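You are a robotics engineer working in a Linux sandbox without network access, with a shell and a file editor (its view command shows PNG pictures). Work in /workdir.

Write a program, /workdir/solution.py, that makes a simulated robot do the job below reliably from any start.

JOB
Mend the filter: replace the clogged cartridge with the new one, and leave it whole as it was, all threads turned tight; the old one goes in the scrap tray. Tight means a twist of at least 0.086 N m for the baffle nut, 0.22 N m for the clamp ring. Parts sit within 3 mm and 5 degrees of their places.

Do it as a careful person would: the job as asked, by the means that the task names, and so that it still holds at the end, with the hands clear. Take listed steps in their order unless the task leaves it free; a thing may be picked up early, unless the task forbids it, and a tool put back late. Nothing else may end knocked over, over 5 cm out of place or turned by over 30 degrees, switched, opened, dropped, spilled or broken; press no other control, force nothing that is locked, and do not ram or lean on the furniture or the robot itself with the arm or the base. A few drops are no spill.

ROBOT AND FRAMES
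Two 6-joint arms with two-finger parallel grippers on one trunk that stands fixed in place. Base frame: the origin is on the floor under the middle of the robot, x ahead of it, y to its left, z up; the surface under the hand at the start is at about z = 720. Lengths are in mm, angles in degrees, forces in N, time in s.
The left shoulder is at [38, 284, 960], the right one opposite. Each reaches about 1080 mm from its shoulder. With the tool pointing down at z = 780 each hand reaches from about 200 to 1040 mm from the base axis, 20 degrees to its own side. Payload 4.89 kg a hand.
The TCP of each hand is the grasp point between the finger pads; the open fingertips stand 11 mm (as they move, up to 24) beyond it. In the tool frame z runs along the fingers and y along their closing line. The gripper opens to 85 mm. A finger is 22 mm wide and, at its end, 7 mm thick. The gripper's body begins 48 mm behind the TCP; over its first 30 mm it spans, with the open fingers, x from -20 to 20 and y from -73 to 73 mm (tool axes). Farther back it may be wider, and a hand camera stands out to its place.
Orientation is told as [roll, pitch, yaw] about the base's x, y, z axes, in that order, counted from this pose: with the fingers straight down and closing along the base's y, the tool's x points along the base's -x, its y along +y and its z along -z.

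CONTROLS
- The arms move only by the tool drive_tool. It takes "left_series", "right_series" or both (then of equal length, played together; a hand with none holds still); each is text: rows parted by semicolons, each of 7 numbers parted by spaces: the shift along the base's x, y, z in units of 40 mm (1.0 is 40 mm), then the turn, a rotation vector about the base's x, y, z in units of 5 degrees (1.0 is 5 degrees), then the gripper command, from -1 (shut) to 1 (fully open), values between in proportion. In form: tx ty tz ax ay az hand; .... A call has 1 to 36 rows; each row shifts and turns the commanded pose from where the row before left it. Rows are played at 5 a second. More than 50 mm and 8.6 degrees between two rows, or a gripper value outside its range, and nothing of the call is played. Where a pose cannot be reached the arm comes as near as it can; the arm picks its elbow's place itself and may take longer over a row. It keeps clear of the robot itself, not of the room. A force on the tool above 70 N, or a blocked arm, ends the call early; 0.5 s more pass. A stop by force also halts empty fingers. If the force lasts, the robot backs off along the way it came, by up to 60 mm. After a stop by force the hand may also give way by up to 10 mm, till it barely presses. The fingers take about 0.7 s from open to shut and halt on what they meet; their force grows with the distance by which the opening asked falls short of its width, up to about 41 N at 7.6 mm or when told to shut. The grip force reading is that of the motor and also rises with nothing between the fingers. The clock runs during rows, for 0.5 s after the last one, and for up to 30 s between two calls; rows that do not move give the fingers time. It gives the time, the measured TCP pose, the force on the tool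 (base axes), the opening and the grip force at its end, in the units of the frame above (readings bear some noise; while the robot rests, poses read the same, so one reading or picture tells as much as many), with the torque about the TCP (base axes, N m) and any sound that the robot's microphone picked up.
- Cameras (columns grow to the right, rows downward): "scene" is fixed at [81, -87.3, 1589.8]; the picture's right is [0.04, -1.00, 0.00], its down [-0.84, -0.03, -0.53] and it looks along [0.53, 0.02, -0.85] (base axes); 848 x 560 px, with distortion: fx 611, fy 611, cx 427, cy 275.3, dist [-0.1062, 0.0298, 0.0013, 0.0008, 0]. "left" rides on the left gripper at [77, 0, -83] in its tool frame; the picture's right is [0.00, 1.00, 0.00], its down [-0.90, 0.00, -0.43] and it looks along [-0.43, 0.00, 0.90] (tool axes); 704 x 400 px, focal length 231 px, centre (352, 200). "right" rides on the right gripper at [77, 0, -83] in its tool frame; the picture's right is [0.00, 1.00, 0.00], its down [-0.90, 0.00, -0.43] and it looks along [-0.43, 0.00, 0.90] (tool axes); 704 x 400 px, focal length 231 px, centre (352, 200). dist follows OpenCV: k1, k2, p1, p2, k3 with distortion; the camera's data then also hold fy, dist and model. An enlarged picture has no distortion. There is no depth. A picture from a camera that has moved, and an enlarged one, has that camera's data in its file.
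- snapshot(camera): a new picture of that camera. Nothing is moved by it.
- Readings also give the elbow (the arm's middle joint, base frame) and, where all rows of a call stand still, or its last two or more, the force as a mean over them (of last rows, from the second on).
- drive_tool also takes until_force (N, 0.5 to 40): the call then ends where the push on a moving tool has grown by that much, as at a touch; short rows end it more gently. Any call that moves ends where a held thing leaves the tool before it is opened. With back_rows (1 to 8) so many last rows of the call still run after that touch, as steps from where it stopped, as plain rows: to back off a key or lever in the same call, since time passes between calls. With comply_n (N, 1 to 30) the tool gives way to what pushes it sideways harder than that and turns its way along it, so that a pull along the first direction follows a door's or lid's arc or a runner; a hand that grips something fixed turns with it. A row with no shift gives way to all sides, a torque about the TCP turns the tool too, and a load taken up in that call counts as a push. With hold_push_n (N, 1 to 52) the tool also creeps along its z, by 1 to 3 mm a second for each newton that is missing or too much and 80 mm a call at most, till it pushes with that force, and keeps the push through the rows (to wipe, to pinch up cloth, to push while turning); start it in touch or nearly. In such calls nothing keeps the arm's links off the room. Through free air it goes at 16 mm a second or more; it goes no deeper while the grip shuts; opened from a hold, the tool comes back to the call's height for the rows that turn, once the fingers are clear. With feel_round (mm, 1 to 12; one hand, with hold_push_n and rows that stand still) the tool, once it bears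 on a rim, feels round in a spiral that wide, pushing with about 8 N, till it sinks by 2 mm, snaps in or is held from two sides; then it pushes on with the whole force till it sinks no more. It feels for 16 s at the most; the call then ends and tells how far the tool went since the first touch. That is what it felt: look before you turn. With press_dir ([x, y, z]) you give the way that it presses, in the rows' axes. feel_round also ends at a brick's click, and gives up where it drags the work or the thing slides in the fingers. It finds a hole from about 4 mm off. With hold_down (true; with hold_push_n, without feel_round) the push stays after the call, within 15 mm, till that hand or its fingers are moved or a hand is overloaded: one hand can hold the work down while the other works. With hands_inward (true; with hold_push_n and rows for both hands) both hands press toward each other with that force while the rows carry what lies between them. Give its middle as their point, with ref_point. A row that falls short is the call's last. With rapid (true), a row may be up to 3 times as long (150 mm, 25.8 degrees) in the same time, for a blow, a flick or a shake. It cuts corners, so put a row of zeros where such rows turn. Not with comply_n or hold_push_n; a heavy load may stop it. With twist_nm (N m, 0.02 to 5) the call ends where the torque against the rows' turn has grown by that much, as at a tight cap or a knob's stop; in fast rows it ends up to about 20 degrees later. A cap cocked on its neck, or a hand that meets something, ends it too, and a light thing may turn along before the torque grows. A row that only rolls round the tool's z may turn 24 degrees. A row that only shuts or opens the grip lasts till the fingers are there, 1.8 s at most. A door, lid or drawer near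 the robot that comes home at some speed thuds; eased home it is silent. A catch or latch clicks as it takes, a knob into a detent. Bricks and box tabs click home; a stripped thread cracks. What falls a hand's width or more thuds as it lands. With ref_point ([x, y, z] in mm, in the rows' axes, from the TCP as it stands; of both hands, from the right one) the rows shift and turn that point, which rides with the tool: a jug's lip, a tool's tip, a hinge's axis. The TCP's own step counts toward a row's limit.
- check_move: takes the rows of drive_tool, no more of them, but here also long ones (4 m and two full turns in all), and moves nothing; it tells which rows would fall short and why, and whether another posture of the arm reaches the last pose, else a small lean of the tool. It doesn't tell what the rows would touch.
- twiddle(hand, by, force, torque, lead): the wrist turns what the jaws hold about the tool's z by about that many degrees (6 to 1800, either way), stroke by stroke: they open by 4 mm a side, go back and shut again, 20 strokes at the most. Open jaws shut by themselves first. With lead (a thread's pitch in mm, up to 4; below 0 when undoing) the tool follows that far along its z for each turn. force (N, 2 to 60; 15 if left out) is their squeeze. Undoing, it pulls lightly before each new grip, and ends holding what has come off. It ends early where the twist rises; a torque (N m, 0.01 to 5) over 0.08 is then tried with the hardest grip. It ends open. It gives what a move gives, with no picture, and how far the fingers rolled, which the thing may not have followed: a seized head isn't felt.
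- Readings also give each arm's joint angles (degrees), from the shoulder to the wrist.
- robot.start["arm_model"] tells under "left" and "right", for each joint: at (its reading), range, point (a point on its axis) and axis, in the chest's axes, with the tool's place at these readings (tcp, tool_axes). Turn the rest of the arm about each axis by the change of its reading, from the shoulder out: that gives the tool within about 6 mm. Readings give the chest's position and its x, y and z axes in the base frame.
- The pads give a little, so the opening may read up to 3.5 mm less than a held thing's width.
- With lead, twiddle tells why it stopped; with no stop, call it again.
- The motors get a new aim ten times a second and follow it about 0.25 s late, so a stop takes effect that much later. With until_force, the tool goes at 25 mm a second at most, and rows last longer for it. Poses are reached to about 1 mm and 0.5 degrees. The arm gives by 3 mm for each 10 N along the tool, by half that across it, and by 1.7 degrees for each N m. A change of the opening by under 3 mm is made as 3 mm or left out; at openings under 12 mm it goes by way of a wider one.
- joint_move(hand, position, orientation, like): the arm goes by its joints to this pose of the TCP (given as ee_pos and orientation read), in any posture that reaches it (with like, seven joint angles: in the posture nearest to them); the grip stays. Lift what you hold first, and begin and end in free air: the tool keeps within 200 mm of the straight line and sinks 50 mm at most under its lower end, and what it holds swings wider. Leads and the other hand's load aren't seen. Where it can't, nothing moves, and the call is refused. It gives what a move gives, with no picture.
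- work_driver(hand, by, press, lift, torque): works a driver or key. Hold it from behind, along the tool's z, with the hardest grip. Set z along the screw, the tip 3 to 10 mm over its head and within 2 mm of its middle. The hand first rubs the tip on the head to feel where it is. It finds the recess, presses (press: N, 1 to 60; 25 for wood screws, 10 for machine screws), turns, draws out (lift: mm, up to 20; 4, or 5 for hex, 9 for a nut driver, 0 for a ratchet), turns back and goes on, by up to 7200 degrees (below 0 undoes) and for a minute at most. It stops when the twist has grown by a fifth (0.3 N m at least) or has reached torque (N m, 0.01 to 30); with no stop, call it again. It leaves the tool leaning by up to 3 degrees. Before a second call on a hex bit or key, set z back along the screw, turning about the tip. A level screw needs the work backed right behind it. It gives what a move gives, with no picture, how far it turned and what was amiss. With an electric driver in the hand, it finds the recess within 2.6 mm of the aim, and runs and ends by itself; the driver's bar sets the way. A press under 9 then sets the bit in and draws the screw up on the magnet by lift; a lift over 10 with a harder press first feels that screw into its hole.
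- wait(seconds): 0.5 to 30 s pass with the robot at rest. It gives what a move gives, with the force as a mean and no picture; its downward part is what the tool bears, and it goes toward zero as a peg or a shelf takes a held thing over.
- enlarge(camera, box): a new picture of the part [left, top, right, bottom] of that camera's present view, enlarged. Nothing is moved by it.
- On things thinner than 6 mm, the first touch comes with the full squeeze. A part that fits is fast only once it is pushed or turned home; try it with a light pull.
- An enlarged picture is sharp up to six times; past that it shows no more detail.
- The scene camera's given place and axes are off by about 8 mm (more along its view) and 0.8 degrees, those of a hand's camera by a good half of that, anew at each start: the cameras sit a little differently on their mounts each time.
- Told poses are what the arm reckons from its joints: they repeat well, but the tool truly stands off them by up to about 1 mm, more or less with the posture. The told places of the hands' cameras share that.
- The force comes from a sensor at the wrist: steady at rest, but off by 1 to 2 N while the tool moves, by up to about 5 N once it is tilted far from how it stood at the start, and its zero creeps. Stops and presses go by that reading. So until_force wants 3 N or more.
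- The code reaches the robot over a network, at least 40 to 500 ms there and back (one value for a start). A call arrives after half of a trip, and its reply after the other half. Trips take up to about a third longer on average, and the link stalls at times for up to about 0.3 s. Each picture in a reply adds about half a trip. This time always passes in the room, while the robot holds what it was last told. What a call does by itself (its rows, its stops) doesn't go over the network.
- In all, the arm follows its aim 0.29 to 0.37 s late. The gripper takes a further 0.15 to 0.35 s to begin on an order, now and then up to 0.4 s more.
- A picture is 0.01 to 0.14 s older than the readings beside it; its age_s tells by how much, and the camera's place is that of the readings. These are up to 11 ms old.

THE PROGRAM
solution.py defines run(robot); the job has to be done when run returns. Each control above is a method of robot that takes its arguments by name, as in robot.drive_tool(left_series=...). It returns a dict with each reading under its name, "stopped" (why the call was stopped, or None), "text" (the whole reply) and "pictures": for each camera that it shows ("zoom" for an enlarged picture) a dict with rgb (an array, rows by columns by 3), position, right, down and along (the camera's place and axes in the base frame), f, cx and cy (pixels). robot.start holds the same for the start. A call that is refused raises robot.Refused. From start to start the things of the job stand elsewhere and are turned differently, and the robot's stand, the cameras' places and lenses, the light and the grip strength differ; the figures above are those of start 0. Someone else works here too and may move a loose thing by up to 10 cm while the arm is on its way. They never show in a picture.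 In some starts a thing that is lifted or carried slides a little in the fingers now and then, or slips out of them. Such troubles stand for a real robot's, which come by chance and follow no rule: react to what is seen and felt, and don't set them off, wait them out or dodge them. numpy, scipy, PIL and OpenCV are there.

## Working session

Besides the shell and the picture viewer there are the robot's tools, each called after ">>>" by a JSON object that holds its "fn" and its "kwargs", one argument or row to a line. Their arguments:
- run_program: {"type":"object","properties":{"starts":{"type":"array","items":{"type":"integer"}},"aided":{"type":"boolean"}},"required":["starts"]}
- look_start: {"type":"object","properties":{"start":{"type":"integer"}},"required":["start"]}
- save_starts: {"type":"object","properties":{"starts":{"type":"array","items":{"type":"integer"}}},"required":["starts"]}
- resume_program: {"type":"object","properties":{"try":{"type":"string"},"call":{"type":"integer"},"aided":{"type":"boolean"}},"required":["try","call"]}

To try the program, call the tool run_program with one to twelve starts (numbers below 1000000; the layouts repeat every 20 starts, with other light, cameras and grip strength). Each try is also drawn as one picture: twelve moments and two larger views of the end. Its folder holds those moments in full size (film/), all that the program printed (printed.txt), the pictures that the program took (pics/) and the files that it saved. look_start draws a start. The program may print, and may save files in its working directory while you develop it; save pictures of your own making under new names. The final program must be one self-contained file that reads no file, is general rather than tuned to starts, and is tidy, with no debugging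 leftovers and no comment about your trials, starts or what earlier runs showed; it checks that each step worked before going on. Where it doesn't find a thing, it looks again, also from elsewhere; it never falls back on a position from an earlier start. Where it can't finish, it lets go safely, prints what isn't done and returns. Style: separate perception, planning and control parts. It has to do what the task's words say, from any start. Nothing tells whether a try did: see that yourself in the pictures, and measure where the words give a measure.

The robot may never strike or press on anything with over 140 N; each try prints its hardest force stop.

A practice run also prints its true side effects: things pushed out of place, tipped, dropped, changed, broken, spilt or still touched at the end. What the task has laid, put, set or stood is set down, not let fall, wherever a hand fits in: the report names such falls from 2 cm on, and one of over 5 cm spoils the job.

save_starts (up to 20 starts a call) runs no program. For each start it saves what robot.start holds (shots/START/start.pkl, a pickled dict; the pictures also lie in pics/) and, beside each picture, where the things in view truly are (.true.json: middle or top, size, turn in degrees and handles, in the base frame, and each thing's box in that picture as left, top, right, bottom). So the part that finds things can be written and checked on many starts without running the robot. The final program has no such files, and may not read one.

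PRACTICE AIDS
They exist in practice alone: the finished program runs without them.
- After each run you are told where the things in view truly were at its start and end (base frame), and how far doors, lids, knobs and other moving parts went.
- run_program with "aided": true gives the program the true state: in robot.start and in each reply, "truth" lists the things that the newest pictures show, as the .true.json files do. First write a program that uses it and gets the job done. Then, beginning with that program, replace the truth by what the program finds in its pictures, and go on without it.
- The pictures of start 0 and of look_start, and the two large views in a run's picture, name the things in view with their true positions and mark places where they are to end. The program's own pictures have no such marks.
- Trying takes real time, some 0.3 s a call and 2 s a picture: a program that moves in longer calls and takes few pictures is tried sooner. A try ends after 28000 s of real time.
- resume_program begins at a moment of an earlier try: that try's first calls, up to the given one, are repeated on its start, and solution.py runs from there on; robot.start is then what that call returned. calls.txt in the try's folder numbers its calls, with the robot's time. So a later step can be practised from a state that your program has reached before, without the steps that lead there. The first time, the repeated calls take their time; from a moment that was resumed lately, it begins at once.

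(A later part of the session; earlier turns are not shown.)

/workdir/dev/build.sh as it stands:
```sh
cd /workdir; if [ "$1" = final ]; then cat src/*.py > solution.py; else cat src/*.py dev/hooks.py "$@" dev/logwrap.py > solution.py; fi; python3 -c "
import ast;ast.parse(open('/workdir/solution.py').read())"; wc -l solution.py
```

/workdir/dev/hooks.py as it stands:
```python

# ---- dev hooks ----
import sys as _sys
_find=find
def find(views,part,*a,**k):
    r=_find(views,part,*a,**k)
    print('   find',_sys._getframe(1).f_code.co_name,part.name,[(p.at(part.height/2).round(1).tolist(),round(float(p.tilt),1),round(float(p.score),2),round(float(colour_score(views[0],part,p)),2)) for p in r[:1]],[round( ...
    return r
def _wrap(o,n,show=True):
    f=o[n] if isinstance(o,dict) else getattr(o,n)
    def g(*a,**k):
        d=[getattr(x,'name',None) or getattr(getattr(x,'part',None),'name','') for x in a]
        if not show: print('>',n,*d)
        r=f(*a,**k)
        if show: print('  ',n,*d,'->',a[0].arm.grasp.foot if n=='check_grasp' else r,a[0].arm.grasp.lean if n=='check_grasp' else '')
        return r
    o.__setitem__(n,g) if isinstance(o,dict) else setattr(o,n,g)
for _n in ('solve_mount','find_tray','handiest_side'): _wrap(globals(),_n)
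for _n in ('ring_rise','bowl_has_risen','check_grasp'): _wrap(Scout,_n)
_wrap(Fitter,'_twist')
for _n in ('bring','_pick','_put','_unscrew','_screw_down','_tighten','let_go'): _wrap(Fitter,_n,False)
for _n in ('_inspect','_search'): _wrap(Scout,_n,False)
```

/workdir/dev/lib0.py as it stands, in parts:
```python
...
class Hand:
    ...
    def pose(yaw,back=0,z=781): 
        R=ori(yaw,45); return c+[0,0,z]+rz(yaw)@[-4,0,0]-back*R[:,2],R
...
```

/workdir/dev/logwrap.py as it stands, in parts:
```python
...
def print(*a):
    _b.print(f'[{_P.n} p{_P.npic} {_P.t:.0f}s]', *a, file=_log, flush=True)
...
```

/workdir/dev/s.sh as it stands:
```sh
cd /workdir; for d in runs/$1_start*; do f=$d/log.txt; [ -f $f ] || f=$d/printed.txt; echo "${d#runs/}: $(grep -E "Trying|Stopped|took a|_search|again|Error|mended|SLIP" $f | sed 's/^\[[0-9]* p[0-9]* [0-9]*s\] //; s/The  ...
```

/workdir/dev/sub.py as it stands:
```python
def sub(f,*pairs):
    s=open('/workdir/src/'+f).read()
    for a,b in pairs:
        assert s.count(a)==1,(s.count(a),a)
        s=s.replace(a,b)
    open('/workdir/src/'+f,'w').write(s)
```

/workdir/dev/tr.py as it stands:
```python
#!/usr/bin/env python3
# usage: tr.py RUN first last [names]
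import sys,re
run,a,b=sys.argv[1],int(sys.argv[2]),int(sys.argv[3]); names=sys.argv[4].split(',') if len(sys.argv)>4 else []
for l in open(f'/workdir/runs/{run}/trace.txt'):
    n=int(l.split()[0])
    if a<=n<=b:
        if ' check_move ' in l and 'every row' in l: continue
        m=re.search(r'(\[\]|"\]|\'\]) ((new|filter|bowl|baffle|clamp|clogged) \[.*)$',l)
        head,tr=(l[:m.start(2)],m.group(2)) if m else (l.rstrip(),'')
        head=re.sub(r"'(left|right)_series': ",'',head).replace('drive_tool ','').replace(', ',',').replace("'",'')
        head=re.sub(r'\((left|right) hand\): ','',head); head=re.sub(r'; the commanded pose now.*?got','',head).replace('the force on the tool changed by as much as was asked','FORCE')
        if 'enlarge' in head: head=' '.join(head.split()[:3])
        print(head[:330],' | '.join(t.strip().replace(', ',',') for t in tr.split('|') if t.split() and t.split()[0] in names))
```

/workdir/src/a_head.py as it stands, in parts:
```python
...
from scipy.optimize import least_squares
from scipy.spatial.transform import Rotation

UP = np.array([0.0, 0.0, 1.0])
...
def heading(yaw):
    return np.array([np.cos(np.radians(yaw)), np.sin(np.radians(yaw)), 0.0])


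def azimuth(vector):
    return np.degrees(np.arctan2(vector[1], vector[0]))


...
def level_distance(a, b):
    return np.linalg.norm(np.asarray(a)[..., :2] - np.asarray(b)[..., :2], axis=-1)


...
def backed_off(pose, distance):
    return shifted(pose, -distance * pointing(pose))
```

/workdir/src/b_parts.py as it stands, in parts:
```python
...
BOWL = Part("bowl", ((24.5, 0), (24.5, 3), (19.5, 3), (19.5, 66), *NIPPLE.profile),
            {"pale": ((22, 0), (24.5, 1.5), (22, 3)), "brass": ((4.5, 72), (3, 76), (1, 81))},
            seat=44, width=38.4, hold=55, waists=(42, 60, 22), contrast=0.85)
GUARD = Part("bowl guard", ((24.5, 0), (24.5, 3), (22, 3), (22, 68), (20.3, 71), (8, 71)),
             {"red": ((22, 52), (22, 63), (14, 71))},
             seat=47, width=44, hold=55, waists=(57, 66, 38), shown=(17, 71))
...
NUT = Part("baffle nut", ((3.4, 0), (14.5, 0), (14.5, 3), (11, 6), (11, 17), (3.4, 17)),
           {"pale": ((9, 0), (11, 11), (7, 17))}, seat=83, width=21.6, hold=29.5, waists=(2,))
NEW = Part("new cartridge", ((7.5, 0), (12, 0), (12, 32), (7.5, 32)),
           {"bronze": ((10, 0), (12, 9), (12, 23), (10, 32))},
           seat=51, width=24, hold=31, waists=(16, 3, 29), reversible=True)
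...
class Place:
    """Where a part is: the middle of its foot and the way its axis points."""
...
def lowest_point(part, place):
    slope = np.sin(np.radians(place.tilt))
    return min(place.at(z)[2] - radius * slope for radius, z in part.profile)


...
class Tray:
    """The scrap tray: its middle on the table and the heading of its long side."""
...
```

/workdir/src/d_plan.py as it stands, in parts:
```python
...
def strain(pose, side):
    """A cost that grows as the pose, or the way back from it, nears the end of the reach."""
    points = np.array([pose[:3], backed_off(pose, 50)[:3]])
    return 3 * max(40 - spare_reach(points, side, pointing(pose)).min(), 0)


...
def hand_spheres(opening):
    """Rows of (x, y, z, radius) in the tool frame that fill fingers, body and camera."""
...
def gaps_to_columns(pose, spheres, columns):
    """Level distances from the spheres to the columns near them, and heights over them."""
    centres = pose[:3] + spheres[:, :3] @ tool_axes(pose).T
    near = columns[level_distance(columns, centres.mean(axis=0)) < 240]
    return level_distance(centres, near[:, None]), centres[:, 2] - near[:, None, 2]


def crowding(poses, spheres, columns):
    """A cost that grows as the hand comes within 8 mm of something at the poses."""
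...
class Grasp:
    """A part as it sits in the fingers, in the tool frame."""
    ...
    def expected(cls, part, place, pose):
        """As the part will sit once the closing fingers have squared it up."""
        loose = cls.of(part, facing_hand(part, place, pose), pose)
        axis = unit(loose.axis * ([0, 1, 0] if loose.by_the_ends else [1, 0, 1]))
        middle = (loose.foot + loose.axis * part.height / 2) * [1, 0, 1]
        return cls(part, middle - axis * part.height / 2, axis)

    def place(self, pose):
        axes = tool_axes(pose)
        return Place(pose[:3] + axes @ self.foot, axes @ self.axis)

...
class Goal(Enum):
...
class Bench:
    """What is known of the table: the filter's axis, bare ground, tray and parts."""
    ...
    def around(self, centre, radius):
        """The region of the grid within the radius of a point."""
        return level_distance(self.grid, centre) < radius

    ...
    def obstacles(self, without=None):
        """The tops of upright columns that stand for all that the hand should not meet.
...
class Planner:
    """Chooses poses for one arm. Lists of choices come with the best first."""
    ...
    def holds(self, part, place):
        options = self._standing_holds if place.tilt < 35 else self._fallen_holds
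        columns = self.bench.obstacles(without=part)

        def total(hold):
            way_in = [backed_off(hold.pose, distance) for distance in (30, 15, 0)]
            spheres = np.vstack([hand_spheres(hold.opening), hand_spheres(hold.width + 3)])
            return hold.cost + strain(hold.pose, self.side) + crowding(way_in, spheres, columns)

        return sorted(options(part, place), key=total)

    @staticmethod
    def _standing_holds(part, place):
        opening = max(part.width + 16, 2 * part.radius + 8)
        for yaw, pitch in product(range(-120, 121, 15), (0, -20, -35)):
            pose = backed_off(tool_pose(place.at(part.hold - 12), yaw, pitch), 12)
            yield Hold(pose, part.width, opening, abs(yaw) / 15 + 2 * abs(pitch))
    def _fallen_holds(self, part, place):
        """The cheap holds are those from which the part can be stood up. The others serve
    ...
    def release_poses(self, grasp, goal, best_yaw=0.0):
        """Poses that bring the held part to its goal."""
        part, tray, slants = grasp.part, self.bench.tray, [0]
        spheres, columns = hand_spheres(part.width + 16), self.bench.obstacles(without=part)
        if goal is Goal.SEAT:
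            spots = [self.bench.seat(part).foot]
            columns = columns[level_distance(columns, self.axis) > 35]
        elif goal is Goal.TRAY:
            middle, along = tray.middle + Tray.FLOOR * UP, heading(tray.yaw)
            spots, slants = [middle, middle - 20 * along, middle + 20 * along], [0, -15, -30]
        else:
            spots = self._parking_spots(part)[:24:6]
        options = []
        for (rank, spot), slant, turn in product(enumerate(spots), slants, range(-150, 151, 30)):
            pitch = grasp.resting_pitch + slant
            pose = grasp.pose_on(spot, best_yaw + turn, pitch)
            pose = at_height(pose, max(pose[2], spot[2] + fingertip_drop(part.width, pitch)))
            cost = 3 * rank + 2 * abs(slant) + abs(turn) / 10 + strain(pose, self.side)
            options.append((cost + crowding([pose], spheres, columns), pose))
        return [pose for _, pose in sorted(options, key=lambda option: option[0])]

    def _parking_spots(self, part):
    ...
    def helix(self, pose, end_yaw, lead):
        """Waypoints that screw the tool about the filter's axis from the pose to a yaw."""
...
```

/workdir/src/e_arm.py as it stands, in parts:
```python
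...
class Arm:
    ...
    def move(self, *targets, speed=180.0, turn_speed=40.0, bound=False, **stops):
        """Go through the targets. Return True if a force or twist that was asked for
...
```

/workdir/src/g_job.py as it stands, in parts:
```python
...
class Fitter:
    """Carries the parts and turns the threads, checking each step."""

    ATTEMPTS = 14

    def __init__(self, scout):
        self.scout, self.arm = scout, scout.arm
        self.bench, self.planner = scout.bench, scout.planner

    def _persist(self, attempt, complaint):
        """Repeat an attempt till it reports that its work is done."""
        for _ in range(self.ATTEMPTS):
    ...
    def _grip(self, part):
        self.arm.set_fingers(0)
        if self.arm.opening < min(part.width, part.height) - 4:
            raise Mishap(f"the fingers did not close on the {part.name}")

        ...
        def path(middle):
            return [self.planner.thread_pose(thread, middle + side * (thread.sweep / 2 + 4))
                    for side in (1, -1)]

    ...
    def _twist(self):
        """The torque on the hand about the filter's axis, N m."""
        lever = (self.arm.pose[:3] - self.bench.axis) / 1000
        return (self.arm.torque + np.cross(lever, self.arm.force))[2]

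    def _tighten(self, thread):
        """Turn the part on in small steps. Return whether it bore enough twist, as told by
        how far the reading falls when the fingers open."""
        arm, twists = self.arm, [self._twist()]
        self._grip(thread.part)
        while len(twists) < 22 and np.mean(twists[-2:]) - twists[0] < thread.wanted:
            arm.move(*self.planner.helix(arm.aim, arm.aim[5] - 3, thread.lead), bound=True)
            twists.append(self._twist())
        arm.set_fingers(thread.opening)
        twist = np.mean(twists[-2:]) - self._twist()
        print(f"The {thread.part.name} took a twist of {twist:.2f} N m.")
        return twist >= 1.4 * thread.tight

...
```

```bash
cd /workdir && python3 - <<'E'
exec(open('dev/sub.py').read())
sub('d_plan.py',('''        columns = self.bench.obstacles(without=part)

        def total(hold):
            way_in = [backed_off(hold.pose, distance) for distance in (30, 15, 0)]
            spheres = np.vstack([hand_spheres(hold.opening), hand_spheres(hold.width + 3)])
            return hold.cost + strain(hold.pose, self.side) + crowding(way_in, spheres, columns)

        return sorted(options(part, place), key=total)
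''','''        columns = self.bench.obstacles(without=part)
        return sorted(options(part, place), key=lambda hold: self._cost_of(hold, columns))

    def _cost_of(self, hold, columns):
        way_in = [backed_off(hold.pose, distance) for distance in (30, 15, 0)]
        spheres = np.vstack([hand_spheres(hold.opening), hand_spheres(hold.width + 3)])
        return hold.cost + strain(hold.pose, self.side) + crowding(way_in, spheres, columns)

    def _cost_to_stand_up(self, part, place, columns):
        """What the next hold on a part will cost if it is laid there, with reach to spare."""
        holds = sorted(self._fallen_holds(part, place), key=lambda hold: hold.cost)[:6]
        return min(self._cost_of(hold, columns) + strain(backed_off(hold.pose, 120), self.side) / 3
                   for hold in holds)
'''),
('''            cost = 3 * rank + 2 * abs(slant) + abs(turn) / 10 + strain(pose, self.side)
''','''            cost = 3 * rank + 2 * abs(slant) + abs(turn) / 10 + strain(pose, self.side)
            if goal is Goal.ASIDE and not grasp.can_stand:
                cost += self._cost_to_stand_up(part, grasp.place(pose), columns)
'''))
sub('g_job.py',('''        arm, twists = self.arm, [self._twist()]
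        self._grip(thread.part)
        while len(twists) < 22 and np.mean(twists[-2:]) - twists[0] < thread.wanted:
            arm.move(*self.planner.helix(arm.aim, arm.aim[5] - 3, thread.lead), bound=True)
            twists.append(self._twist())
''','''        arm, slack, twists = self.arm, self._twist(), []
        self._grip(thread.part)
        for step in range(1, 22):
            arm.move(*self.planner.helix(arm.aim, arm.aim[5] - 3, thread.lead), bound=True)
            twists.append(self._twist())
            if step >= 4 and np.mean(twists[-2:]) - slack >= thread.wanted:
                break
'''),('ATTEMPTS = 14','ATTEMPTS = 20'))
E
cat > /tmp/t1.py <<'E'
import sys,time; sys.path.insert(0,'/workdir/dev')
exec(''.join(open(f'/workdir/src/{f}').read() for f in sorted(__import__('os').listdir('/workdir/src')) if f.endswith('.py')))
np.set_printoptions(suppress=True,precision=1)
b=Bench(np.array([583,-89,720.]))
b.tray=Tray(np.array([707,-7,720.]),-45)
b.places[NEW]=Place(np.array([468,34,720.]),UP)
b.places[BOWL]=Place(np.array([444,-68,720.]),UP)
b.places[GUARD]=Place(np.array([653,-168,720.]),UP)
b.bare&=b.around(np.array([583,40,720.]),90)
p=Planner(b,'right')
for part,tilt in ((NUT,103.5),(NEW,90),(BOWL,94),(NUT,180)):
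  for az in (0,40,90,180,-90):
    ax=np.sin(np.radians(tilt))*heading(az)+np.cos(np.radians(tilt))*UP
    pl=Place(np.array([580,63,720.]),ax); pl.foot[2]+=720-lowest_point(part,pl)
    keep=b.places[part]; b.places[part]=pl
    hs=p.holds(part,pl)
    h=[h for h in hs if not Grasp.expected(part,pl,h.pose).can_stand][0]
    g=Grasp.expected(part,pl,h.pose)
    t=time.time(); r=p.release_poses(g,Goal.ASIDE)[0]; t=time.time()-t
    q=g.place(r); n=p.holds(part,q)[0]
    print(part.name,az,'first',hs[0].pose[3:],'lay hold',h.pose[3:],'release',r,'axis az',round(azimuth(q.axis)),'next',n.pose[3:],round(p._cost_of(n,b.obstacles(part))),'%.1fs'%t)
    b.places[part]=keep
E
python3 /tmp/t1.py
```

```text
Still running in the background as job /tmp/bash_jobs.1000/7ab1e4b64143 (pid 8458).
```

```bash
cat /tmp/bash_jobs.1000/7ab1e4b64143/stdout /tmp/bash_jobs.1000/7ab1e4b64143/stderr; kill -- -$(cat /tmp/bash_jobs.1000/7ab1e4b64143/pid); nproc; uptime
```

```text
2
 06:20:31 up  5:07,  0 users,  load average: 1.05, 0.97, 0.91
```

```bash
cd /workdir && python3 - <<'E'
exec(open('dev/sub.py').read())
sub('d_plan.py',('''    near = columns[level_distance(columns, centres.mean(axis=0)) < 240]
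    return level_distance(centres, near[:, None]), centres[:, 2] - near[:, None, 2]
''','''    reach = spheres[:, 3:] + 20
    within = (columns > (centres - reach).min(axis=0)) & (columns < (centres + reach).max(axis=0))
    near = columns[within[:, 0] & within[:, 1]]
    return cdist(near[:, :2], centres[:, :2]), centres[:, 2] - near[:, None, 2]
'''))
sub('a_head.py',('from scipy.spatial.transform','from scipy.spatial.distance import cdist\nfrom scipy.spatial.transform'))
E
timeout 400 python3 -u /tmp/t1.py
```

```text
baffle nut 0 first [0. 0. 0.] lay hold [0. 0. 0.] release [ 610.5   55.3  746.3    0.   -10.5 -150. ] axis az -150 next [   0.    0. -150.] 60 4.4s
baffle nut 40 first [ 0.  0. 40.] lay hold [ 0.  0. 40.] release [ 610.5   55.3  746.3    0.   -10.5 -150. ] axis az -150 next [   0.    0. -150.] 60 4.2s
baffle nut 90 first [ 0.  0. 90.] lay hold [ 0.  0. 90.] release [ 610.5   55.3  746.3    0.   -10.5 -150. ] axis az -150 next [   0.    0. -150.] 60 4.5s
baffle nut 180 first [   0.    0. -180.] lay hold [   0.    0. -180.] release [ 610.5   55.3  746.3    0.   -10.5 -150. ] axis az -150 next [   0.    0. -150.] 60 4.2s
baffle nut -90 first [  0.   0. -90.] lay hold [  0.   0. -90.] release [ 610.5   55.3  746.3    0.   -10.5 -150. ] axis az -150 next [   0.    0. -150.] 60 4.1s
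new cartridge 0 first [0. 0. 0.] lay hold [0. 0. 0.] release [553.6  31.3 746.1   0.    3.   30. ] axis az 30 next [   0.    0. -150.] 60 4.9s
new cartridge 40 first [ 0.  0. 40.] lay hold [ 0.  0. 40.] release [553.6  31.3 746.1   0.    3.   30. ] axis az 30 next [   0.    0. -150.] 60 4.7s
new cartridge 90 first [ 0.  0. 90.] lay hold [ 0.  0. 90.] release [553.6  31.3 746.1   0.    3.   30. ] axis az 30 next [   0.    0. -150.] 60 4.7s
new cartridge 180 first [   0.    0. -180.] lay hold [   0.    0. -180.] release [553.6  31.3 746.1   0.    3.   30. ] axis az 30 next [   0.    0. -150.] 60 5.0s
new cartridge -90 first [  0.   0. -90.] lay hold [  0.   0. -90.] release [553.6  31.3 746.1   0.    3.   30. ] axis az 30 next [   0.    0. -150.] 60 4.9s
bowl 0 first [0. 0. 0.] lay hold [0. 0. 0.] release [ 601.9   50.4  754.4    0.    -1.  -150. ] axis az -150 next [   0.    0. -150.] 60 4.1s
bowl 40 first [ 0.  0. 40.] lay hold [ 0.  0. 40.] release [ 601.9   50.4  754.4    0.    -1.  -150. ] axis az -150 next [   0.    0. -150.] 60 4.7s
bowl 90 first [ 0.  0. 90.] lay hold [ 0.  0. 90.] release [ 601.9   50.4  754.4    0.    -1.  -150. ] axis az -150 next [   0.    0. -150.] 60 4.8s
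bowl 180 first [   0.    0. -180.] lay hold [   0.    0. -180.] release [ 601.9   50.4  754.4    0.    -1.  -150. ] axis az -150 next [   0.    0. -150.] 60 4.2s
bowl -90 first [  0.   0. -90.] lay hold [  0.   0. -90.] release [ 601.9   50.4  754.4    0.    -1.  -150. ] axis az -150 next [   0.    0. -150.] 60 3.9s
baffle nut 0 first [   0.    0. -180.] lay hold [   0.    0. -180.] release [603.   66.2 744.5   0.   55.   90. ] axis az -90 next [  0.   0. -90.] 60 2.5s
baffle nut 40 first [   0.    0. -180.] lay hold [   0.    0. -180.] release [603.   66.2 744.5   0.   55.   90. ] axis az -90 next [  0.   0. -90.] 60 2.5s
baffle nut 90 first [   0.    0. -180.] lay hold [   0.    0. -180.] release [603.   66.2 744.5   0.   55.   90. ] axis az -90 next [  0.   0. -90.] 60 2.0s
baffle nut 180 first [   0.    0. -180.] lay hold [   0.    0. -180.] release [603.   37.3 746.2   0.  -48.   90. ] axis az 90 next [ 0.  0. 90.] 60 2.6s
baffle nut -90 first [   0.    0. -180.] lay hold [   0.    0. -180.] release [603.   37.3 746.2   0.  -48.   90. ] axis az 90 next [ 0.  0. 90.] 60 2.1s
```

```bash
cd /workdir && sed -i 's/b.bare&=b.around(np.array(\[583,40,720.\]),90)/b.bare\&=b.around(np.array([583,60,720.]),260)\&(b.grid[...,1]>-200)/' /tmp/t1.py && timeout 400 python3 -u /tmp/t1.py
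```

```text
baffle nut 0 first [0. 0. 0.] lay hold [0. 0. 0.] release [565.5  45.3 746.3   0.  -10.5 -30. ] axis az -30 next [  0.  45. -30.] 0 1.5s
baffle nut 40 first [ 0.  0. 40.] lay hold [ 0.  0. 40.] release [565.5  45.3 746.3   0.  -10.5 -30. ] axis az -30 next [  0.  45. -30.] 0 1.4s
baffle nut 90 first [ 0. 45. 90.] lay hold [ 0.  0. 90.] release [565.5  45.3 746.3   0.  -10.5 -30. ] axis az -30 next [  0.  45. -30.] 0 1.5s
baffle nut 180 first [   0.   45. -180.] lay hold [   0.    0. -180.] release [565.5  45.3 746.3   0.  -10.5 -30. ] axis az -30 next [  0.  45. -30.] 0 2.2s
baffle nut -90 first [  0.   0. -90.] lay hold [  0.   0. -90.] release [565.5  45.3 746.3   0.  -10.5 -30. ] axis az -30 next [  0.  45. -30.] 0 2.6s
new cartridge 0 first [  0. -45.   0.] lay hold [0. 0. 0.] release [523.7  31.  746.1   0.    3.    0. ] axis az 0 next [ 0. 45.  0.] 0 2.8s
new cartridge 40 first [  0. -45.  40.] lay hold [ 0.  0. 40.] release [523.7  31.  746.1   0.    3.    0. ] axis az 0 next [ 0. 45.  0.] 0 2.7s
new cartridge 90 first [  0.  45. -90.] lay hold [ 0.  0. 90.] release [523.7  31.  746.1   0.    3.    0. ] axis az 0 next [ 0. 45.  0.] 0 2.8s
new cartridge 180 first [   0.   45. -180.] lay hold [   0.    0. -180.] release [523.7  31.  746.1   0.    3.    0. ] axis az 0 next [ 0. 45.  0.] 0 2.4s
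new cartridge -90 first [  0. -45. -90.] lay hold [  0.   0. -90.] release [523.7  31.  746.1   0.    3.    0. ] axis az 0 next [ 0. 45.  0.] 0 2.1s
bowl 0 first [0. 0. 0.] lay hold [0. 0. 0.] release [574.1  40.4 754.4   0.   -1.  -30. ] axis az -30 next [  0.  45. -30.] 0 2.3s
bowl 40 first [ 0.  0. 40.] lay hold [ 0.  0. 40.] release [574.1  40.4 754.4   0.   -1.  -30. ] axis az -30 next [  0.  45. -30.] 0 2.6s
bowl 90 first [ 0.  0. 90.] lay hold [ 0.  0. 90.] release [574.1  40.4 754.4   0.   -1.  -30. ] axis az -30 next [  0.  45. -30.] 0 2.8s
bowl 180 first [   0.   45. -180.] lay hold [   0.    0. -180.] release [574.1  40.4 754.4   0.   -1.  -30. ] axis az -30 next [  0.  45. -30.] 0 2.5s
bowl -90 first [  0.   0. -90.] lay hold [  0.   0. -90.] release [574.1  40.4 754.4   0.   -1.  -30. ] axis az -30 next [  0.  45. -30.] 0 2.3s
baffle nut 0 first [   0.   52. -120.] lay hold [   0.   52. -120.] release [559.1  49.  745.5   0.  -35.  -30. ] axis az -30 next [  0.  45. -30.] 0 2.0s
baffle nut 40 first [  0.  52. 120.] lay hold [  0.  52. 120.] release [559.1  49.  745.5   0.  -35.  -30. ] axis az -30 next [  0.  45. -30.] 0 1.9s
baffle nut 90 first [  0.  52. 120.] lay hold [  0.  52. 120.] release [559.1  49.  745.5   0.  -35.  -30. ] axis az -30 next [  0.  45. -30.] 0 1.9s
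baffle nut 180 first [   0.   52. -120.] lay hold [   0.   52. -120.] release [559.1  49.  745.5   0.  -35.  -30. ] axis az -30 next [  0.  45. -30.] 0 2.2s
baffle nut -90 first [   0.   52. -120.] lay hold [   0.   52. -120.] release [559.1  49.  745.5   0.  -35.  -30. ] axis az -30 next [  0.  45. -30.] 0 2.2s
```

```bash
cd /workdir && cat dev/x_slip.py; ls dev; for n in 026 027; do sh dev/s.sh $n 300; done
```

```text
# ---- dev: inject slips early in a carry ----
_put0=Fitter._put; _state={}; _series0=Arm._series; _play0=Arm._play
_CASES=[(GUARD,Goal.ASIDE),(BOWL,Goal.ASIDE),(NUT,Goal.ASIDE),(OLD,Goal.TRAY)]
_NDROP=3
def _putx(self,goal):
    part=self.arm.grasp.part
    if 'rng' not in _state:
        rng=_state['rng']=np.random.default_rng(int(abs(self.bench.axis.sum())*1000))
        _state['todo']=[_CASES[i] for i in rng.choice(len(_CASES),min(_NDROP,len(_CASES)),replace=False)]
    if (part,goal) in _state['todo']:
        _state['todo'].remove((part,goal)); _state['row']=int(_state['rng'].integers(1,8)); print('SLIP again',part.name,goal.name,_state['row'])
    return _put0(self,goal)
def _playx(self,poses,bound,**stops):
    if 'row' not in _state: return _play0(self,poses,bound,**stops)
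    k=min(_state.pop('row'),len(poses)-1); poses=(list(poses)+[poses[-1]]*8)[:k+6]
    key=f'{self.side}_series'; rows=[r.split() for r in self._series(poses)[key].split(';')]
    for r in rows[k:k+4]: r[-1]=f'{2*(self.opening+3)/85-1:.3f}'
    self.aim=poses[-1].copy(); self._read(self.robot.drive_tool(**{key:'; '.join(' '.join(r) for r in rows)})); self.aim=self.pose.copy()
    self.rest(0.6)
    raise Mishap('dev slip')
Fitter._put=_putx; Arm._play=_playx
STEPS=STEPS[:6]
bench_lib.py
build.sh
data.py
e.py
e_collect.py
e_full.py
ev.py
hooks.py
last.sh
lay.py
lg.sh
lib.py
lib0.py
logwrap.py
m.png
m.py
m0.png
m1.png
mont.py
mounts.pkl
o.txt
s.sh
sub.py
sum.sh
t_cal.py
t_dim.py
t_dim2.py
t_fall.py
t_felt.py
t_felt2.py
t_hand.py
t_held.py
t_inspect.py
t_map.py
t_moved.py
t_nipple.py
t_ringdown.py
t_scores.py
t_slides.py
t_start.py
t_stops.py
t_wide.py
tr.py
x_drop.py
x_ring.py
x_slip.py
026_start60: SLIP again baffle nut ASIDE 4|dev slip|> _search  baffle nut |SLIP again baffle nut SEAT 1|dev slip|nut 0.18|SLIP again bowl SEAT 1|dev slip|SLIP again bowl guard SEAT 5|dev slip|ring 0.52|OK|
026_start61: SLIP again bowl ASIDE 3|dev slip|> _search  bowl |SLIP again clogged cartridge TRAY 3|dev slip|> _search  clogged cartridge |a pose is out of reach|SLIP again baffle nut SEAT 6|dev slip|nut 0.16|SLIP again bowl SEAT 2|dev slip|> _search  bowl |ring 0.46|OK|
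026_start62: SLIP again bowl guard ASIDE 7|dev slip|> _search  bowl guard |SLIP again baffle nut ASIDE 5|dev slip|the baffle nut is not in the fingers as it should be|> _search  baffle nut |the fingers did not close on the baffle nut|> _search  baffle nut |the fingers met something on the way to the baffle nut|t
026_start63: SLIP again bowl guard ASIDE 6|dev slip|> _search  bowl guard |> _search  bowl |Stopped: the bowl was not found|
026_start65: SLIP again bowl ASIDE 6|dev slip|> _search  bowl |the fingers met something on the way to the bowl|the fingers met something on the way to the bowl|the fingers met something on the way to the bowl|the fingers met something on the way to the bowl|the fingers met something on the way to the bowl|the f
026_start67: SLIP again baffle nut ASIDE 2|dev slip|> _search  baffle nut |Stopped: the baffle nut was not found|
026_start68: SLIP again bowl guard ASIDE 6|dev slip|> _search  bowl guard |SLIP again baffle nut ASIDE 1|dev slip|> _search  baffle nut |Stopped: the baffle nut is not standing on the table|
026_start70: SLIP again baffle nut ASIDE 0|dev slip|SLIP again clogged cartridge TRAY 5|dev slip|> _search  clogged cartridge |the fingers met something on the way to the clogged cartridge|the fingers met something on the way to the clogged cartridge|the fingers met something on the way to the clogged cartridge|
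026_start71: SLIP again clogged cartridge TRAY 0|dev slip|SLIP again baffle nut SEAT 4|dev slip|nut 0.20|SLIP again bowl SEAT 0|dev slip|SLIP again bowl guard SEAT 4|dev slip|ring 0.55|OK|
026_start74: SLIP again bowl guard ASIDE 0|dev slip|SLIP again clogged cartridge TRAY 3|dev slip|> _search  clogged cartridge |SLIP again baffle nut SEAT 1|dev slip|nut 0.19|SLIP again bowl guard SEAT 7|dev slip|ring 0.56|OK|
026_start77: SLIP again bowl guard ASIDE 4|dev slip|> _search  bowl guard |the fingers met something on the way to the bowl guard|the bowl guard did not come to rest where it should|SLIP again bowl ASIDE 4|dev slip|> _search  bowl |Stopped: the bowl was not found|
026_start78: SLIP again bowl guard ASIDE 3|dev slip|SLIP again clogged cartridge TRAY 5|dev slip|> _search  clogged cartridge |the fingers met something on the way to the clogged cartridge|the fingers met something on the way to the clogged cartridge|the fingers met something on the way to the clogged cartridge|
027_start62: SLIP again bowl guard ASIDE 6|dev slip|> _search  bowl guard |the bowl guard did not come to rest where it should|the bowl guard did not come to rest where it should|the bowl guard did not come to rest where it should|the bowl guard did not come to rest where it should|the bowl guard did not come to
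027_start63: SLIP again bowl guard ASIDE 7|dev slip|> _search  bowl guard |Stopped: the bowl guard was not found|
027_start64: SLIP again bowl guard ASIDE 1|dev slip|SLIP again baffle nut ASIDE 1|dev slip|> _search  baffle nut |Stopped: the baffle nut was not found|
027_start65: the bowl guard did not come to rest where it should|> _search  bowl |Stopped: the bowl was not found|
027_start66: SLIP again bowl ASIDE 4|dev slip|> _search  bowl |the bowl does not come up|the fingers met something on the way to the bowl|> _search  bowl |Stopped: the bowl was not found|
027_start68: SLIP again bowl guard ASIDE 7|dev slip|> _search  bowl guard |SLIP again bowl ASIDE 2|dev slip|SLIP again baffle nut ASIDE 3|dev slip|> _search  baffle nut |OK|
027_start70: SLIP again bowl guard ASIDE 3|dev slip|SLIP again baffle nut ASIDE 4|dev slip|> _search  baffle nut |SLIP again clogged cartridge TRAY 1|dev slip|OK|
027_start75: SLIP again bowl ASIDE 5|dev slip|> _search  bowl |SLIP again baffle nut ASIDE 1|dev slip|> _search  baffle nut |SLIP again clogged cartridge TRAY 5|dev slip|> _search  clogged cartridge |OK|
027_start77: SLIP again bowl guard ASIDE 7|dev slip|> _search  bowl guard |SLIP again bowl ASIDE 3|dev slip|> _search  bowl |Stopped: the bowl was not found|
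027_start78: SLIP again bowl guard ASIDE 5|dev slip|> _search  bowl guard |SLIP again bowl ASIDE 4|dev slip|> _search  bowl |Stopped: the bowl was not found|
027_start80: SLIP again bowl guard ASIDE 4|dev slip|SLIP again bowl ASIDE 3|dev slip|> _search  bowl |Stopped: the bowl was not found|
027_start85: SLIP again bowl guard ASIDE 6|dev slip|> _search  bowl guard |the bowl guard did not come to rest where it should|the fingers met something on the way to the bowl guard|> _search  bowl guard |the fingers met something on the way to the bowl guard|the bowl guard did not come to rest where it should|t
```

```bash
cd /workdir && for f in $(grep -l "left the tool" runs/*/trace.txt); do r=$(basename $(dirname $f)); for n in $(grep "left the tool" $f | cut -d' ' -f1); do echo "== $r $n: $(grep "^\[$((n-2)) \|^\[$((n-3)) " runs/$r/log.txt | grep -E '_put|_pick' | tr '\n' ' ' | cut -c1-80) $(grep "^$n " $f | grep -o "series': [0-9]*\|stopped in row [0-9]*" | tr '\n' ' ') $(grep -B200 "^\[$n " runs/$r/log.txt | grep _pick | tail -1 | cut -d'>' -f2)"; done; done 2>/dev/null | head -40
```

```text
== 017_start39 133:  series': 6 stopped in row 6  
== 023_start25 269: [267 p35 528s] > _put  SEAT  series': 10 stopped in row 5   _pick  new cartridge 
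== 023_start30 318: [316 p40 575s] > _put  SEAT  series': 12 stopped in row 8   _pick  new cartridge 
== 023_start34 285:  series': 3 stopped in row 3  
== 024_start40 149: [147 p21 258s] > _put  ASIDE  series': 13 stopped in row 10   _pick  bowl 
== 024_start40 296: [294 p43 607s] > _put  ASIDE  series': 25 stopped in row 5   _pick  new cartridge 
== 024_start59 398: [396 p57 761s] > _put  SEAT  series': 13 stopped in row 5   _pick  new cartridge 
== 028_start106 136: [134 p18 224s] > _put  ASIDE  series': 15 stopped in row 7   _pick  bowl guard 
== 030_start118 304: [302 p38 526s] > _put  SEAT  series': 12 stopped in row 9   _pick  new cartridge 
== 030_start118 359: [357 p49 624s] > _put  ASIDE  series': 22 stopped in row 9   _pick  new cartridge 
== 030_start121 211: [209 p24 402s] > _put  ASIDE  series': 26 stopped in row 22   _pick  baffle nut 
== 030_start125 404: [402 p52 741s] > _put  SEAT  series': 13 stopped in row 6   _pick  bowl guard 
```

```bash
cd /workdir && python3 dev/tr.py 030_start121 209 212 baffle | cut -c1-400 | sed 's/\[\[/[/; s/\],\[[-0-9.,]*\],\[[-0-9.,]*\],\[[-0-9.,]*\],/] /'; for x in "030_start118 302 305 new" "030_start118 357 360 new" "030_start125 402 405 bowl,clamp" "028_start106 134 137 bowl,clamp" "024_start40 147 150 filter"; do python3 dev/tr.py $x | cut -c1-400 | sed 's/\[\[/[/; s/\],\[[-0-9.,]*\],\[[-0-9.,]*\],\[[-0-9.,]*\],/] /; s/the held thing.*one//'; done
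```

```text
209 402.3 {1,until_force: 8} [583.4,-87.5,847.2] 21.5,39.5] []  baffle [583,-88,826] y103 t0
211 408.9 {26} [583.2,52.6,855.8] 0.0,32.5] [heard: thud,stopped in row 22 the held thing left the tool; the commanded pose is now the measured one]  baffle [614,51,728] y-68 t180
212 410.3 {3} [583.2,52.7,855.8] 0.0,32.2] []  baffle [614,51,728] y-68 t180
302 525.8 {2,until_force: 12} [719.3,-98.4,760.2] 23.9,25.5] []  new [719,-99,746] y85 t0
304 528.6 {12} [667.7,-43.9,857.6] 0.0,19.8] [heard: thud,stopped in row 9 ]  new [706,-51,732] y-12 t90
305 530.0 {3} [667.6,-43.9,857.5] 0.0,19.7] []  new [706,-51,732] y-12 t90
357 624.5 {2,until_force: 12} [533.5,114.4,755.3] 23.9,25.7] []  new [525,114,741] y-90 t90
359 628.4 {22} [577.1,62.5,862.9] 0.0,20.8] [heard: thud,stopped in row 9 ]  new [563,132,732] y129 t90
360 629.8 {3} [577.1,62.4,862.9] 0.0,21.0] []  new [562,134,732] y129 t90
402 741.0 {2,until_force: 12} [503.3,72.8,784.5] 44.0,33.9] []  bowl [503,73,765] y-135 t0 | clamp [504,73,728] y-131 t0
404 742.9 {13} [503.0,73.0,903.8] 3.0,1.5] [stopped in row 6 ]  bowl [505,66,755] y-134 t0 | clamp [505,66,728] y-133 t0
405 744.3 {3} [503.0,72.9,904.3] 0.0,27.3] []  bowl [505,66,755] y-134 t0 | clamp [505,66,728] y-133 t0
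134 223.7 enlarge bowl [625,0,815] y-90 t0 | clamp [625,0,779] y28 t0
136 226.4 {15} [572.5,0.5,926.3] 26.8,1.4] [stopped in row 7 ]  bowl [617,3,855] y-90 t15 | clamp [625,1,820] y35 t15
137 227.7 {3} [572.5,0.5,926.4] 0.0,20.0] []  bowl [617,3,855] y-90 t15 | clamp [625,1,820] y35 t15
147 257.7 {2,until_force: 12} [583.6,-88.7,829.4] 38.9,33.7] []  filter [583,-89,815] y-137 t0
149 261.2 {13} [534.3,31.3,886.8] 0.0,11.4] [heard: thud,stopped in row 10 ]  filter [549,-6,760] y-147 t0
150 262.7 {3} [534.1,31.3,887.0] 0.0,27.5] []  filter [549,-6,760] y-147 t0
```

```bash
cd /workdir && sh dev/build.sh dev/x_slip.py
```

```text
1816 solution.py
```

>>> {"fn": "run_program", "kwargs": {
  "starts": [77,80,78,66,64,62,63,85],
  "aided": true
}}

```text
start 77: the program ran to its end; ended at 805 s after 386 calls; force stops 0; side effects: af baffle on the floor; picture: runs/031_start77/film.png
truly, at the start (base frame, mm): new cartridge middle [497.0, -28.0, 736.0], turned 78.0 degrees; filter bowl middle [654.0, -89.0, 804.0], turned -135.0 degrees; bowl guard middle [654.0, -89.0, 802.0], turned -135.0 degrees; clamp ring middle [654.0, -89.0, 766.0], turned -135.0 degrees; clogged cartridge middle [654.0, -89.0, 787.0], turned -135.0 degrees; scrap tray top [778.0, -7.0, 724.0], turned -135.0 degrees; panel switch middle [798.0, 213.0, 733.0], turned -140.0 degrees; dimmer knob middle [818.0, 104.0, 728.0], turned -135.0 degrees; scrap tray middle [778.0, -7.0, 732.0], turned -135.0 degrees; driver box middle [866.0, 279.0, 735.0], turned -131.0 degrees; opal cover middle [889.0, 207.0, 727.0], turned -132.0 degrees; dimmer module middle [879.0, 37.0, 740.0], turned -129.0 degrees; opal cover middle [930.0, 166.0, 727.0], turned -137.0 degrees
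truly, at the end (base frame, mm): new cartridge middle [497.0, -28.0, 736.0], turned 78.0 degrees; filter bowl middle [725.0, -169.0, 760.0], turned -151.0 degrees; bowl guard middle [594.0, 22.0, 755.0], turned -135.0 degrees; baffle nut middle [324.0, -1001.0, 13.0], turned -21.0 degrees; clamp ring middle [594.0, 21.0, 728.0], turned -134.0 degrees; clogged cartridge middle [654.0, -88.0, 787.0], turned -135.0 degrees; scrap tray top [778.0, -7.0, 724.0], turned -135.0 degrees; scrap tray middle [778.0, -7.0, 732.0], turned -135.0 degrees; dimmer knob middle [818.0, 104.0, 728.0], turned -135.0 degrees; air filter leaflet middle [931.0, -206.0, 853.0], turned -137.0 degrees; dimmer module middle [879.0, 37.0, 740.0], turned -129.0 degrees

start 80: the program ran to its end; ended at 634 s after 234 calls; force stops 0; side effects: af bowl on the floor; picture: runs/031_start80/film.png
truly, at the start (base frame, mm): new cartridge middle [434.0, -23.0, 736.0], turned -64.0 degrees; filter bowl middle [583.0, -89.0, 804.0], turned -135.0 degrees; bowl guard middle [583.0, -89.0, 802.0], turned -135.0 degrees; clamp ring middle [583.0, -89.0, 766.0], turned -135.0 degrees; clogged cartridge middle [583.0, -89.0, 787.0], turned -135.0 degrees; scrap tray top [707.0, -7.0, 724.0], turned -135.0 degrees; panel switch middle [727.0, 213.0, 733.0], turned -140.0 degrees; dimmer knob middle [747.0, 104.0, 728.0], turned -135.0 degrees; driver box middle [796.0, 279.0, 735.0], turned -131.0 degrees; opal cover middle [818.0, 207.0, 727.0], turned -132.0 degrees; scrap tray middle [707.0, -7.0, 732.0], turned -135.0 degrees; opal cover middle [859.0, 166.0, 727.0], turned -137.0 degrees; dimmer module middle [808.0, 37.0, 740.0], turned -129.0 degrees; air filter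 leaflet middle [868.0, -243.0, 853.0], turned -122.0 degrees; light bar middle [900.0, 125.0, 731.0], turned -137.0 degrees; light bar middle [937.0, 88.0, 731.0], turned -133.0 degrees
truly, at the end (base frame, mm): new cartridge middle [434.0, -23.0, 736.0], turned -64.0 degrees; filter bowl middle [283.0, 179.0, 40.0], turned -154.0 degrees; bowl guard middle [664.0, -178.0, 755.0], turned -135.0 degrees; baffle nut middle [583.0, -89.0, 812.0], turned -135.0 degrees; clamp ring middle [665.0, -178.0, 728.0], turned -135.0 degrees; clogged cartridge middle [583.0, -89.0, 787.0], turned -135.0 degrees; scrap tray top [707.0, -7.0, 724.0], turned -135.0 degrees; scrap tray middle [707.0, -7.0, 732.0], turned -135.0 degrees; dimmer knob middle [747.0, 104.0, 728.0], turned -135.0 degrees; dimmer module middle [808.0, 37.0, 740.0], turned -129.0 degrees; air filter leaflet middle [868.0, -243.0, 853.0], turned -122.0 degrees

start 78: the program ran to its end; ended at 1124 s after 494 calls; force stops 0; side effects: lp knob tipped; af baffle on the floor; lp knob was pushed out of place; picture: runs/031_start78/film.png
truly, at the start (base frame, mm): new cartridge middle [719.0, -99.0, 736.0], turned 85.0 degrees; filter bowl middle [625.0, 0.0, 804.0], turned -90.0 degrees; bowl guard middle [625.0, 0.0, 802.0], turned -90.0 degrees; clamp ring middle [625.0, 0.0, 766.0], turned -90.0 degrees; clogged cartridge middle [625.0, 0.0, 787.0], turned -90.0 degrees; scrap tray top [655.0, 145.0, 724.0], turned -90.0 degrees; dimmer knob middle [605.0, 252.0, 728.0], turned -90.0 degrees; scrap tray middle [655.0, 145.0, 732.0], turned -90.0 degrees; dimmer module middle [695.0, 248.0, 740.0], turned -84.0 degrees; panel switch middle [513.0, 315.0, 733.0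], turned -95.0 degrees; opal cover middle [582.0, 375.0, 727.0], turned -87.0 degrees; opal cover middle [640.0, 375.0, 727.0], turned -92.0 degrees; light bar middle [698.0, 375.0, 731.0], turned -92.0 degrees; driver box middle [515.0, 410.0, 735.0], turned -86.0 degrees; air filter leaflet middle [914.0, 178.0, 853.0], turned -90.0 degrees
truly, at the end (base frame, mm): new cartridge middle [719.0, -99.0, 736.0], turned 85.0 degrees; filter bowl middle [735.0, 10.0, 760.0], turned -19.0 degrees; bowl guard middle [506.0, 0.0, 755.0], turned -90.0 degrees; clamp ring middle [506.0, -1.0, 728.0], turned 30.0 degrees; clogged cartridge middle [625.0, 0.0, 787.0], turned -90.0 degrees; scrap tray top [655.0, 145.0, 724.0], turned -90.0 degrees; dimmer knob middle [503.0, 137.0, 734.0], turned -151.0 degrees; scrap tray middle [655.0, 145.0, 732.0], turned -90.0 degrees; dimmer module middle [695.0, 248.0, 740.0], turned -84.0 degrees; panel switch middle [513.0, 315.0, 733.0], turned -95.0 degrees

start 66: the program ran to its end; ended at 678 s after 383 calls; force stops 0; side effects: none; picture: runs/031_start66/film.png
truly, at the start (base frame, mm): new cartridge middle [682.0, -102.0, 736.0], turned -112.0 degrees; filter bowl middle [625.0, 0.0, 804.0], turned -90.0 degrees; bowl guard middle [625.0, 0.0, 802.0], turned -90.0 degrees; clamp ring middle [625.0, 0.0, 766.0], turned -90.0 degrees; clogged cartridge middle [625.0, 0.0, 787.0], turned -90.0 degrees; scrap tray top [655.0, 145.0, 724.0], turned -90.0 degrees; dimmer module middle [695.0, 248.0, 740.0], turned -84.0 degrees; dimmer knob middle [605.0, 252.0, 728.0], turned -90.0 degrees; opal cover middle [640.0, 375.0, 727.0], turned -92.0 degrees; scrap tray middle [655.0, 145.0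, 732.0], turned -90.0 degrees; panel switch middle [513.0, 315.0, 733.0], turned -95.0 degrees; opal cover middle [582.0, 375.0, 727.0], turned -87.0 degrees; light bar middle [698.0, 375.0, 731.0], turned -92.0 degrees; light bar middle [750.0, 375.0, 731.0], turned -88.0 degrees; driver box middle [515.0, 410.0, 735.0], turned -86.0 degrees; air filter leaflet middle [851.0, 69.0, 853.0], turned -91.0 degrees
truly, at the end (base frame, mm): new cartridge middle [682.0, -102.0, 736.0], turned -112.0 degrees; filter bowl middle [551.0, -80.0, 760.0], turned -89.0 degrees; bowl guard middle [506.0, 0.0, 755.0], turned -88.0 degrees; baffle nut middle [525.0, 110.0, 728.0], turned 27.0 degrees; clamp ring middle [506.0, 0.0, 728.0], turned -88.0 degrees; clogged cartridge middle [655.0, 148.0, 740.0], turned -73.0 degrees; scrap tray top [656.0, 149.0, 724.0], turned -87.0 degrees; scrap tray middle [656.0, 149.0, 732.0], turned -87.0 degrees; air filter leaflet middle [851.0, 69.0, 853.0], turned -91.0 degrees; dimmer knob middle [605.0, 252.0, 728.0], turned -90.0 degrees; dimmer module middle [695.0, 248.0, 740.0], turned -84.0 degrees; panel switch middle [513.0, 315.0, 733.0], turned -95.0 degrees

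start 64: the program ran to its end; ended at 726 s after 368 calls; force stops 0; side effects: none; picture: runs/031_start64/film.png
truly, at the start (base frame, mm): new cartridge middle [624.0, -96.0, 736.0], turned 156.0 degrees; filter bowl middle [583.0, -18.0, 804.0], turned -135.0 degrees; bowl guard middle [583.0, -18.0, 802.0], turned -135.0 degrees; clamp ring middle [583.0, -18.0, 766.0], turned -135.0 degrees; clogged cartridge middle [583.0, -18.0, 787.0], turned -135.0 degrees; scrap tray top [707.0, 63.0, 724.0], turned -135.0 degrees; air filter leaflet middle [818.0, -176.0, 853.0], turned -123.0 degrees; panel switch middle [727.0, 284.0, 733.0], turned -140.0 degrees; dimmer knob middle [747.0, 174.0, 728.0], turned -135.0 degrees; opal cover middle [818.0, 278.0, 727.0], turned -132.0 degrees; driver box middle [796.0, 350.0, 735.0], turned -131.0 degrees; dimmer module middle [808.0, 108.0, 740.0], turned -129.0 degrees; opal cover middle [859.0, 237.0, 727.0], turned -137.0 degrees; scrap tray middle [707.0, 63.0, 732.0], turned -135.0 degrees; light bar middle [900.0, 196.0, 731.0], turned -137.0 degrees; light bar middle [937.0, 159.0, 731.0], turned -133.0 degrees
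truly, at the end (base frame, mm):

start 62: the program ran to its end; ended at 670 s after 331 calls; force stops 0; side effects: none; picture: runs/031_start62/film.png
truly, at the start (base frame, mm): new cartridge middle [818.0, -86.0, 736.0], turned 50.0 degrees; filter bowl middle [725.0, 0.0, 804.0], turned -90.0 degrees; bowl guard middle [725.0, 0.0, 802.0], turned -90.0 degrees; clamp ring middle [725.0, 0.0, 766.0], turned -90.0 degrees; clogged cartridge middle [725.0, 0.0, 787.0], turned -90.0 degrees; scrap tray top [755.0, 145.0, 724.0], turned -90.0 degrees; dimmer knob middle [705.0, 252.0, 728.0], turned -90.0 degrees; panel switch middle [613.0, 315.0, 733.0], turned -95.0 degrees; dimmer module middle [795.0, 248.0, 740.0], turned -84.0 degrees; scrap tray middle [755.0, 145.0, 732.0], turned -90.0 degrees; opal cover middle [682.0, 375.0, 727.0], turned -87.0 degrees; opal cover middle [740.0, 375.0, 727.0], turned -92.0 degrees; driver box middle [615.0, 410.0, 735.0], turned -86.0 degrees; light bar middle [798.0, 375.0, 731.0], turned -92.0 degrees; light bar middle [850.0, 375.0, 731.0], turned -88.0 degrees; air filter leaflet middle [1025.0, 166.0, 853.0], turned -103.0 degrees
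truly, at the end (base frame, mm): new cartridge middle [818.0, -86.0, 736.0], turned 50.0 degrees; filter bowl middle [645.0, -109.0, 760.0], turned 33.0 degrees; bowl guard middle [606.0, 1.0, 755.0], turned -90.0 degrees; baffle nut middle [648.0, 97.0, 728.0], turned -167.0 degrees; clamp ring middle [605.0, 1.0, 728.0], turned -88.0 degrees; clogged cartridge middle [734.0, 145.0, 740.0], turned -31.0 degrees; scrap tray top [755.0, 145.0, 724.0], turned -90.0 degrees; scrap tray middle [755.0, 145.0, 732.0], turned -90.0 degrees; dimmer knob middle [705.0, 252.0, 728.0], turned -90.0 degrees; dimmer module middle [795.0, 248.0, 740.0], turned -84.0 degrees; panel switch middle [613.0, 315.0, 733.0], turned -95.0 degrees

start 63: the program ran to its end; ended at 1258 s after 657 calls; force stops 0; side effects: af baffle on the floor; picture: runs/031_start63/film.png
truly, at the start (base frame, mm): new cartridge middle [689.0, -159.0, 736.0], turned -70.0 degrees; filter bowl middle [583.0, -18.0, 804.0], turned -135.0 degrees; bowl guard middle [583.0, -18.0, 802.0], turned -135.0 degrees; clamp ring middle [583.0, -18.0, 766.0], turned -135.0 degrees; clogged cartridge middle [583.0, -18.0, 787.0], turned -135.0 degrees; scrap tray top [707.0, 63.0, 724.0], turned -135.0 degrees; panel switch middle [727.0, 284.0, 733.0], turned -140.0 degrees; dimmer knob middle [747.0, 174.0, 728.0], turned -135.0 degrees; driver box middle [796.0, 350.0, 735.0], turned -131.0 degrees; opal cover middle [818.0, 278.0, 727.0], turned -132.0 degrees; scrap tray middle [707.0, 63.0, 732.0], turned -135.0 degrees; dimmer module middle [808.0, 108.0, 740.0], turned -129.0 degrees; opal cover middle [859.0, 237.0, 727.0], turned -137.0 degrees; air filter leaflet middle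 [870.0, -184.0, 853.0], turned -131.0 degrees; light bar middle [900.0, 196.0, 731.0], turned -137.0 degrees
truly, at the end (base frame, mm): new cartridge middle [689.0, -159.0, 736.0], turned -70.0 degrees; filter bowl middle [420.0, 24.0, 760.0], turned -137.0 degrees; bowl guard middle [503.0, 72.0, 755.0], turned 109.0 degrees; clamp ring middle [538.0, 135.0, 728.0], turned 163.0 degrees; clogged cartridge middle [583.0, -18.0, 787.0], turned -135.0 degrees; scrap tray top [707.0, 63.0, 724.0], turned -135.0 degrees; scrap tray middle [707.0, 63.0, 732.0], turned -135.0 degrees; dimmer knob middle [747.0, 174.0, 728.0], turned -135.0 degrees; dimmer module middle [808.0, 108.0, 740.0], turned -129.0 degrees

start 85: the program ran to its end; ended at 891 s after 401 calls; force stops 0; side effects: none; picture: runs/031_start85/film.png
truly, at the start (base frame, mm): new cartridge middle [643.0, -69.0, 736.0], turned -68.0 degrees; filter bowl middle [583.0, -18.0, 804.0], turned -135.0 degrees; bowl guard middle [583.0, -18.0, 802.0], turned -135.0 degrees; clamp ring middle [583.0, -18.0, 766.0], turned -135.0 degrees; clogged cartridge middle [583.0, -18.0, 787.0], turned -135.0 degrees; scrap tray top [707.0, 63.0, 724.0], turned -135.0 degrees; panel switch middle [727.0, 284.0, 733.0], turned -140.0 degrees; dimmer knob middle [747.0, 174.0, 728.0], turned -135.0 degrees; scrap tray middle [707.0, 63.0, 732.0], turned -135.0 degrees; driver box middle [796.0, 350.0, 735.0], turned -131.0 degrees; opal cover middle [818.0, 278.0, 727.0], turned -132.0 degrees; dimmer module middle [808.0, 108.0, 740.0], turned -129.0 degrees; opal cover middle [859.0, 237.0, 727.0], turned -137.0 degrees; light bar middle [900.0, 196.0, 731.0], turned -137.0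 degrees
truly, at the end (base frame, mm): new cartridge middle [643.0, -69.0, 736.0], turned -68.0 degrees; filter bowl middle [574.0, 122.0, 760.0], turned -136.0 degrees; bowl guard middle [494.0, 57.0, 755.0], turned 109.0 degrees; baffle nut middle [605.0, -171.0, 728.0], turned -139.0 degrees; clamp ring middle [493.0, 58.0, 728.0], turned -139.0 degrees; clogged cartridge middle [733.0, 87.0, 736.0], turned -40.0 degrees; scrap tray top [723.0, 81.0, 724.0], turned -138.0 degrees; scrap tray middle [723.0, 81.0, 732.0], turned -138.0 degrees; dimmer knob middle [747.0, 174.0, 728.0], turned -135.0 degrees; dimmer module middle [808.0, 108.0, 740.0], turned -129.0 degrees
```

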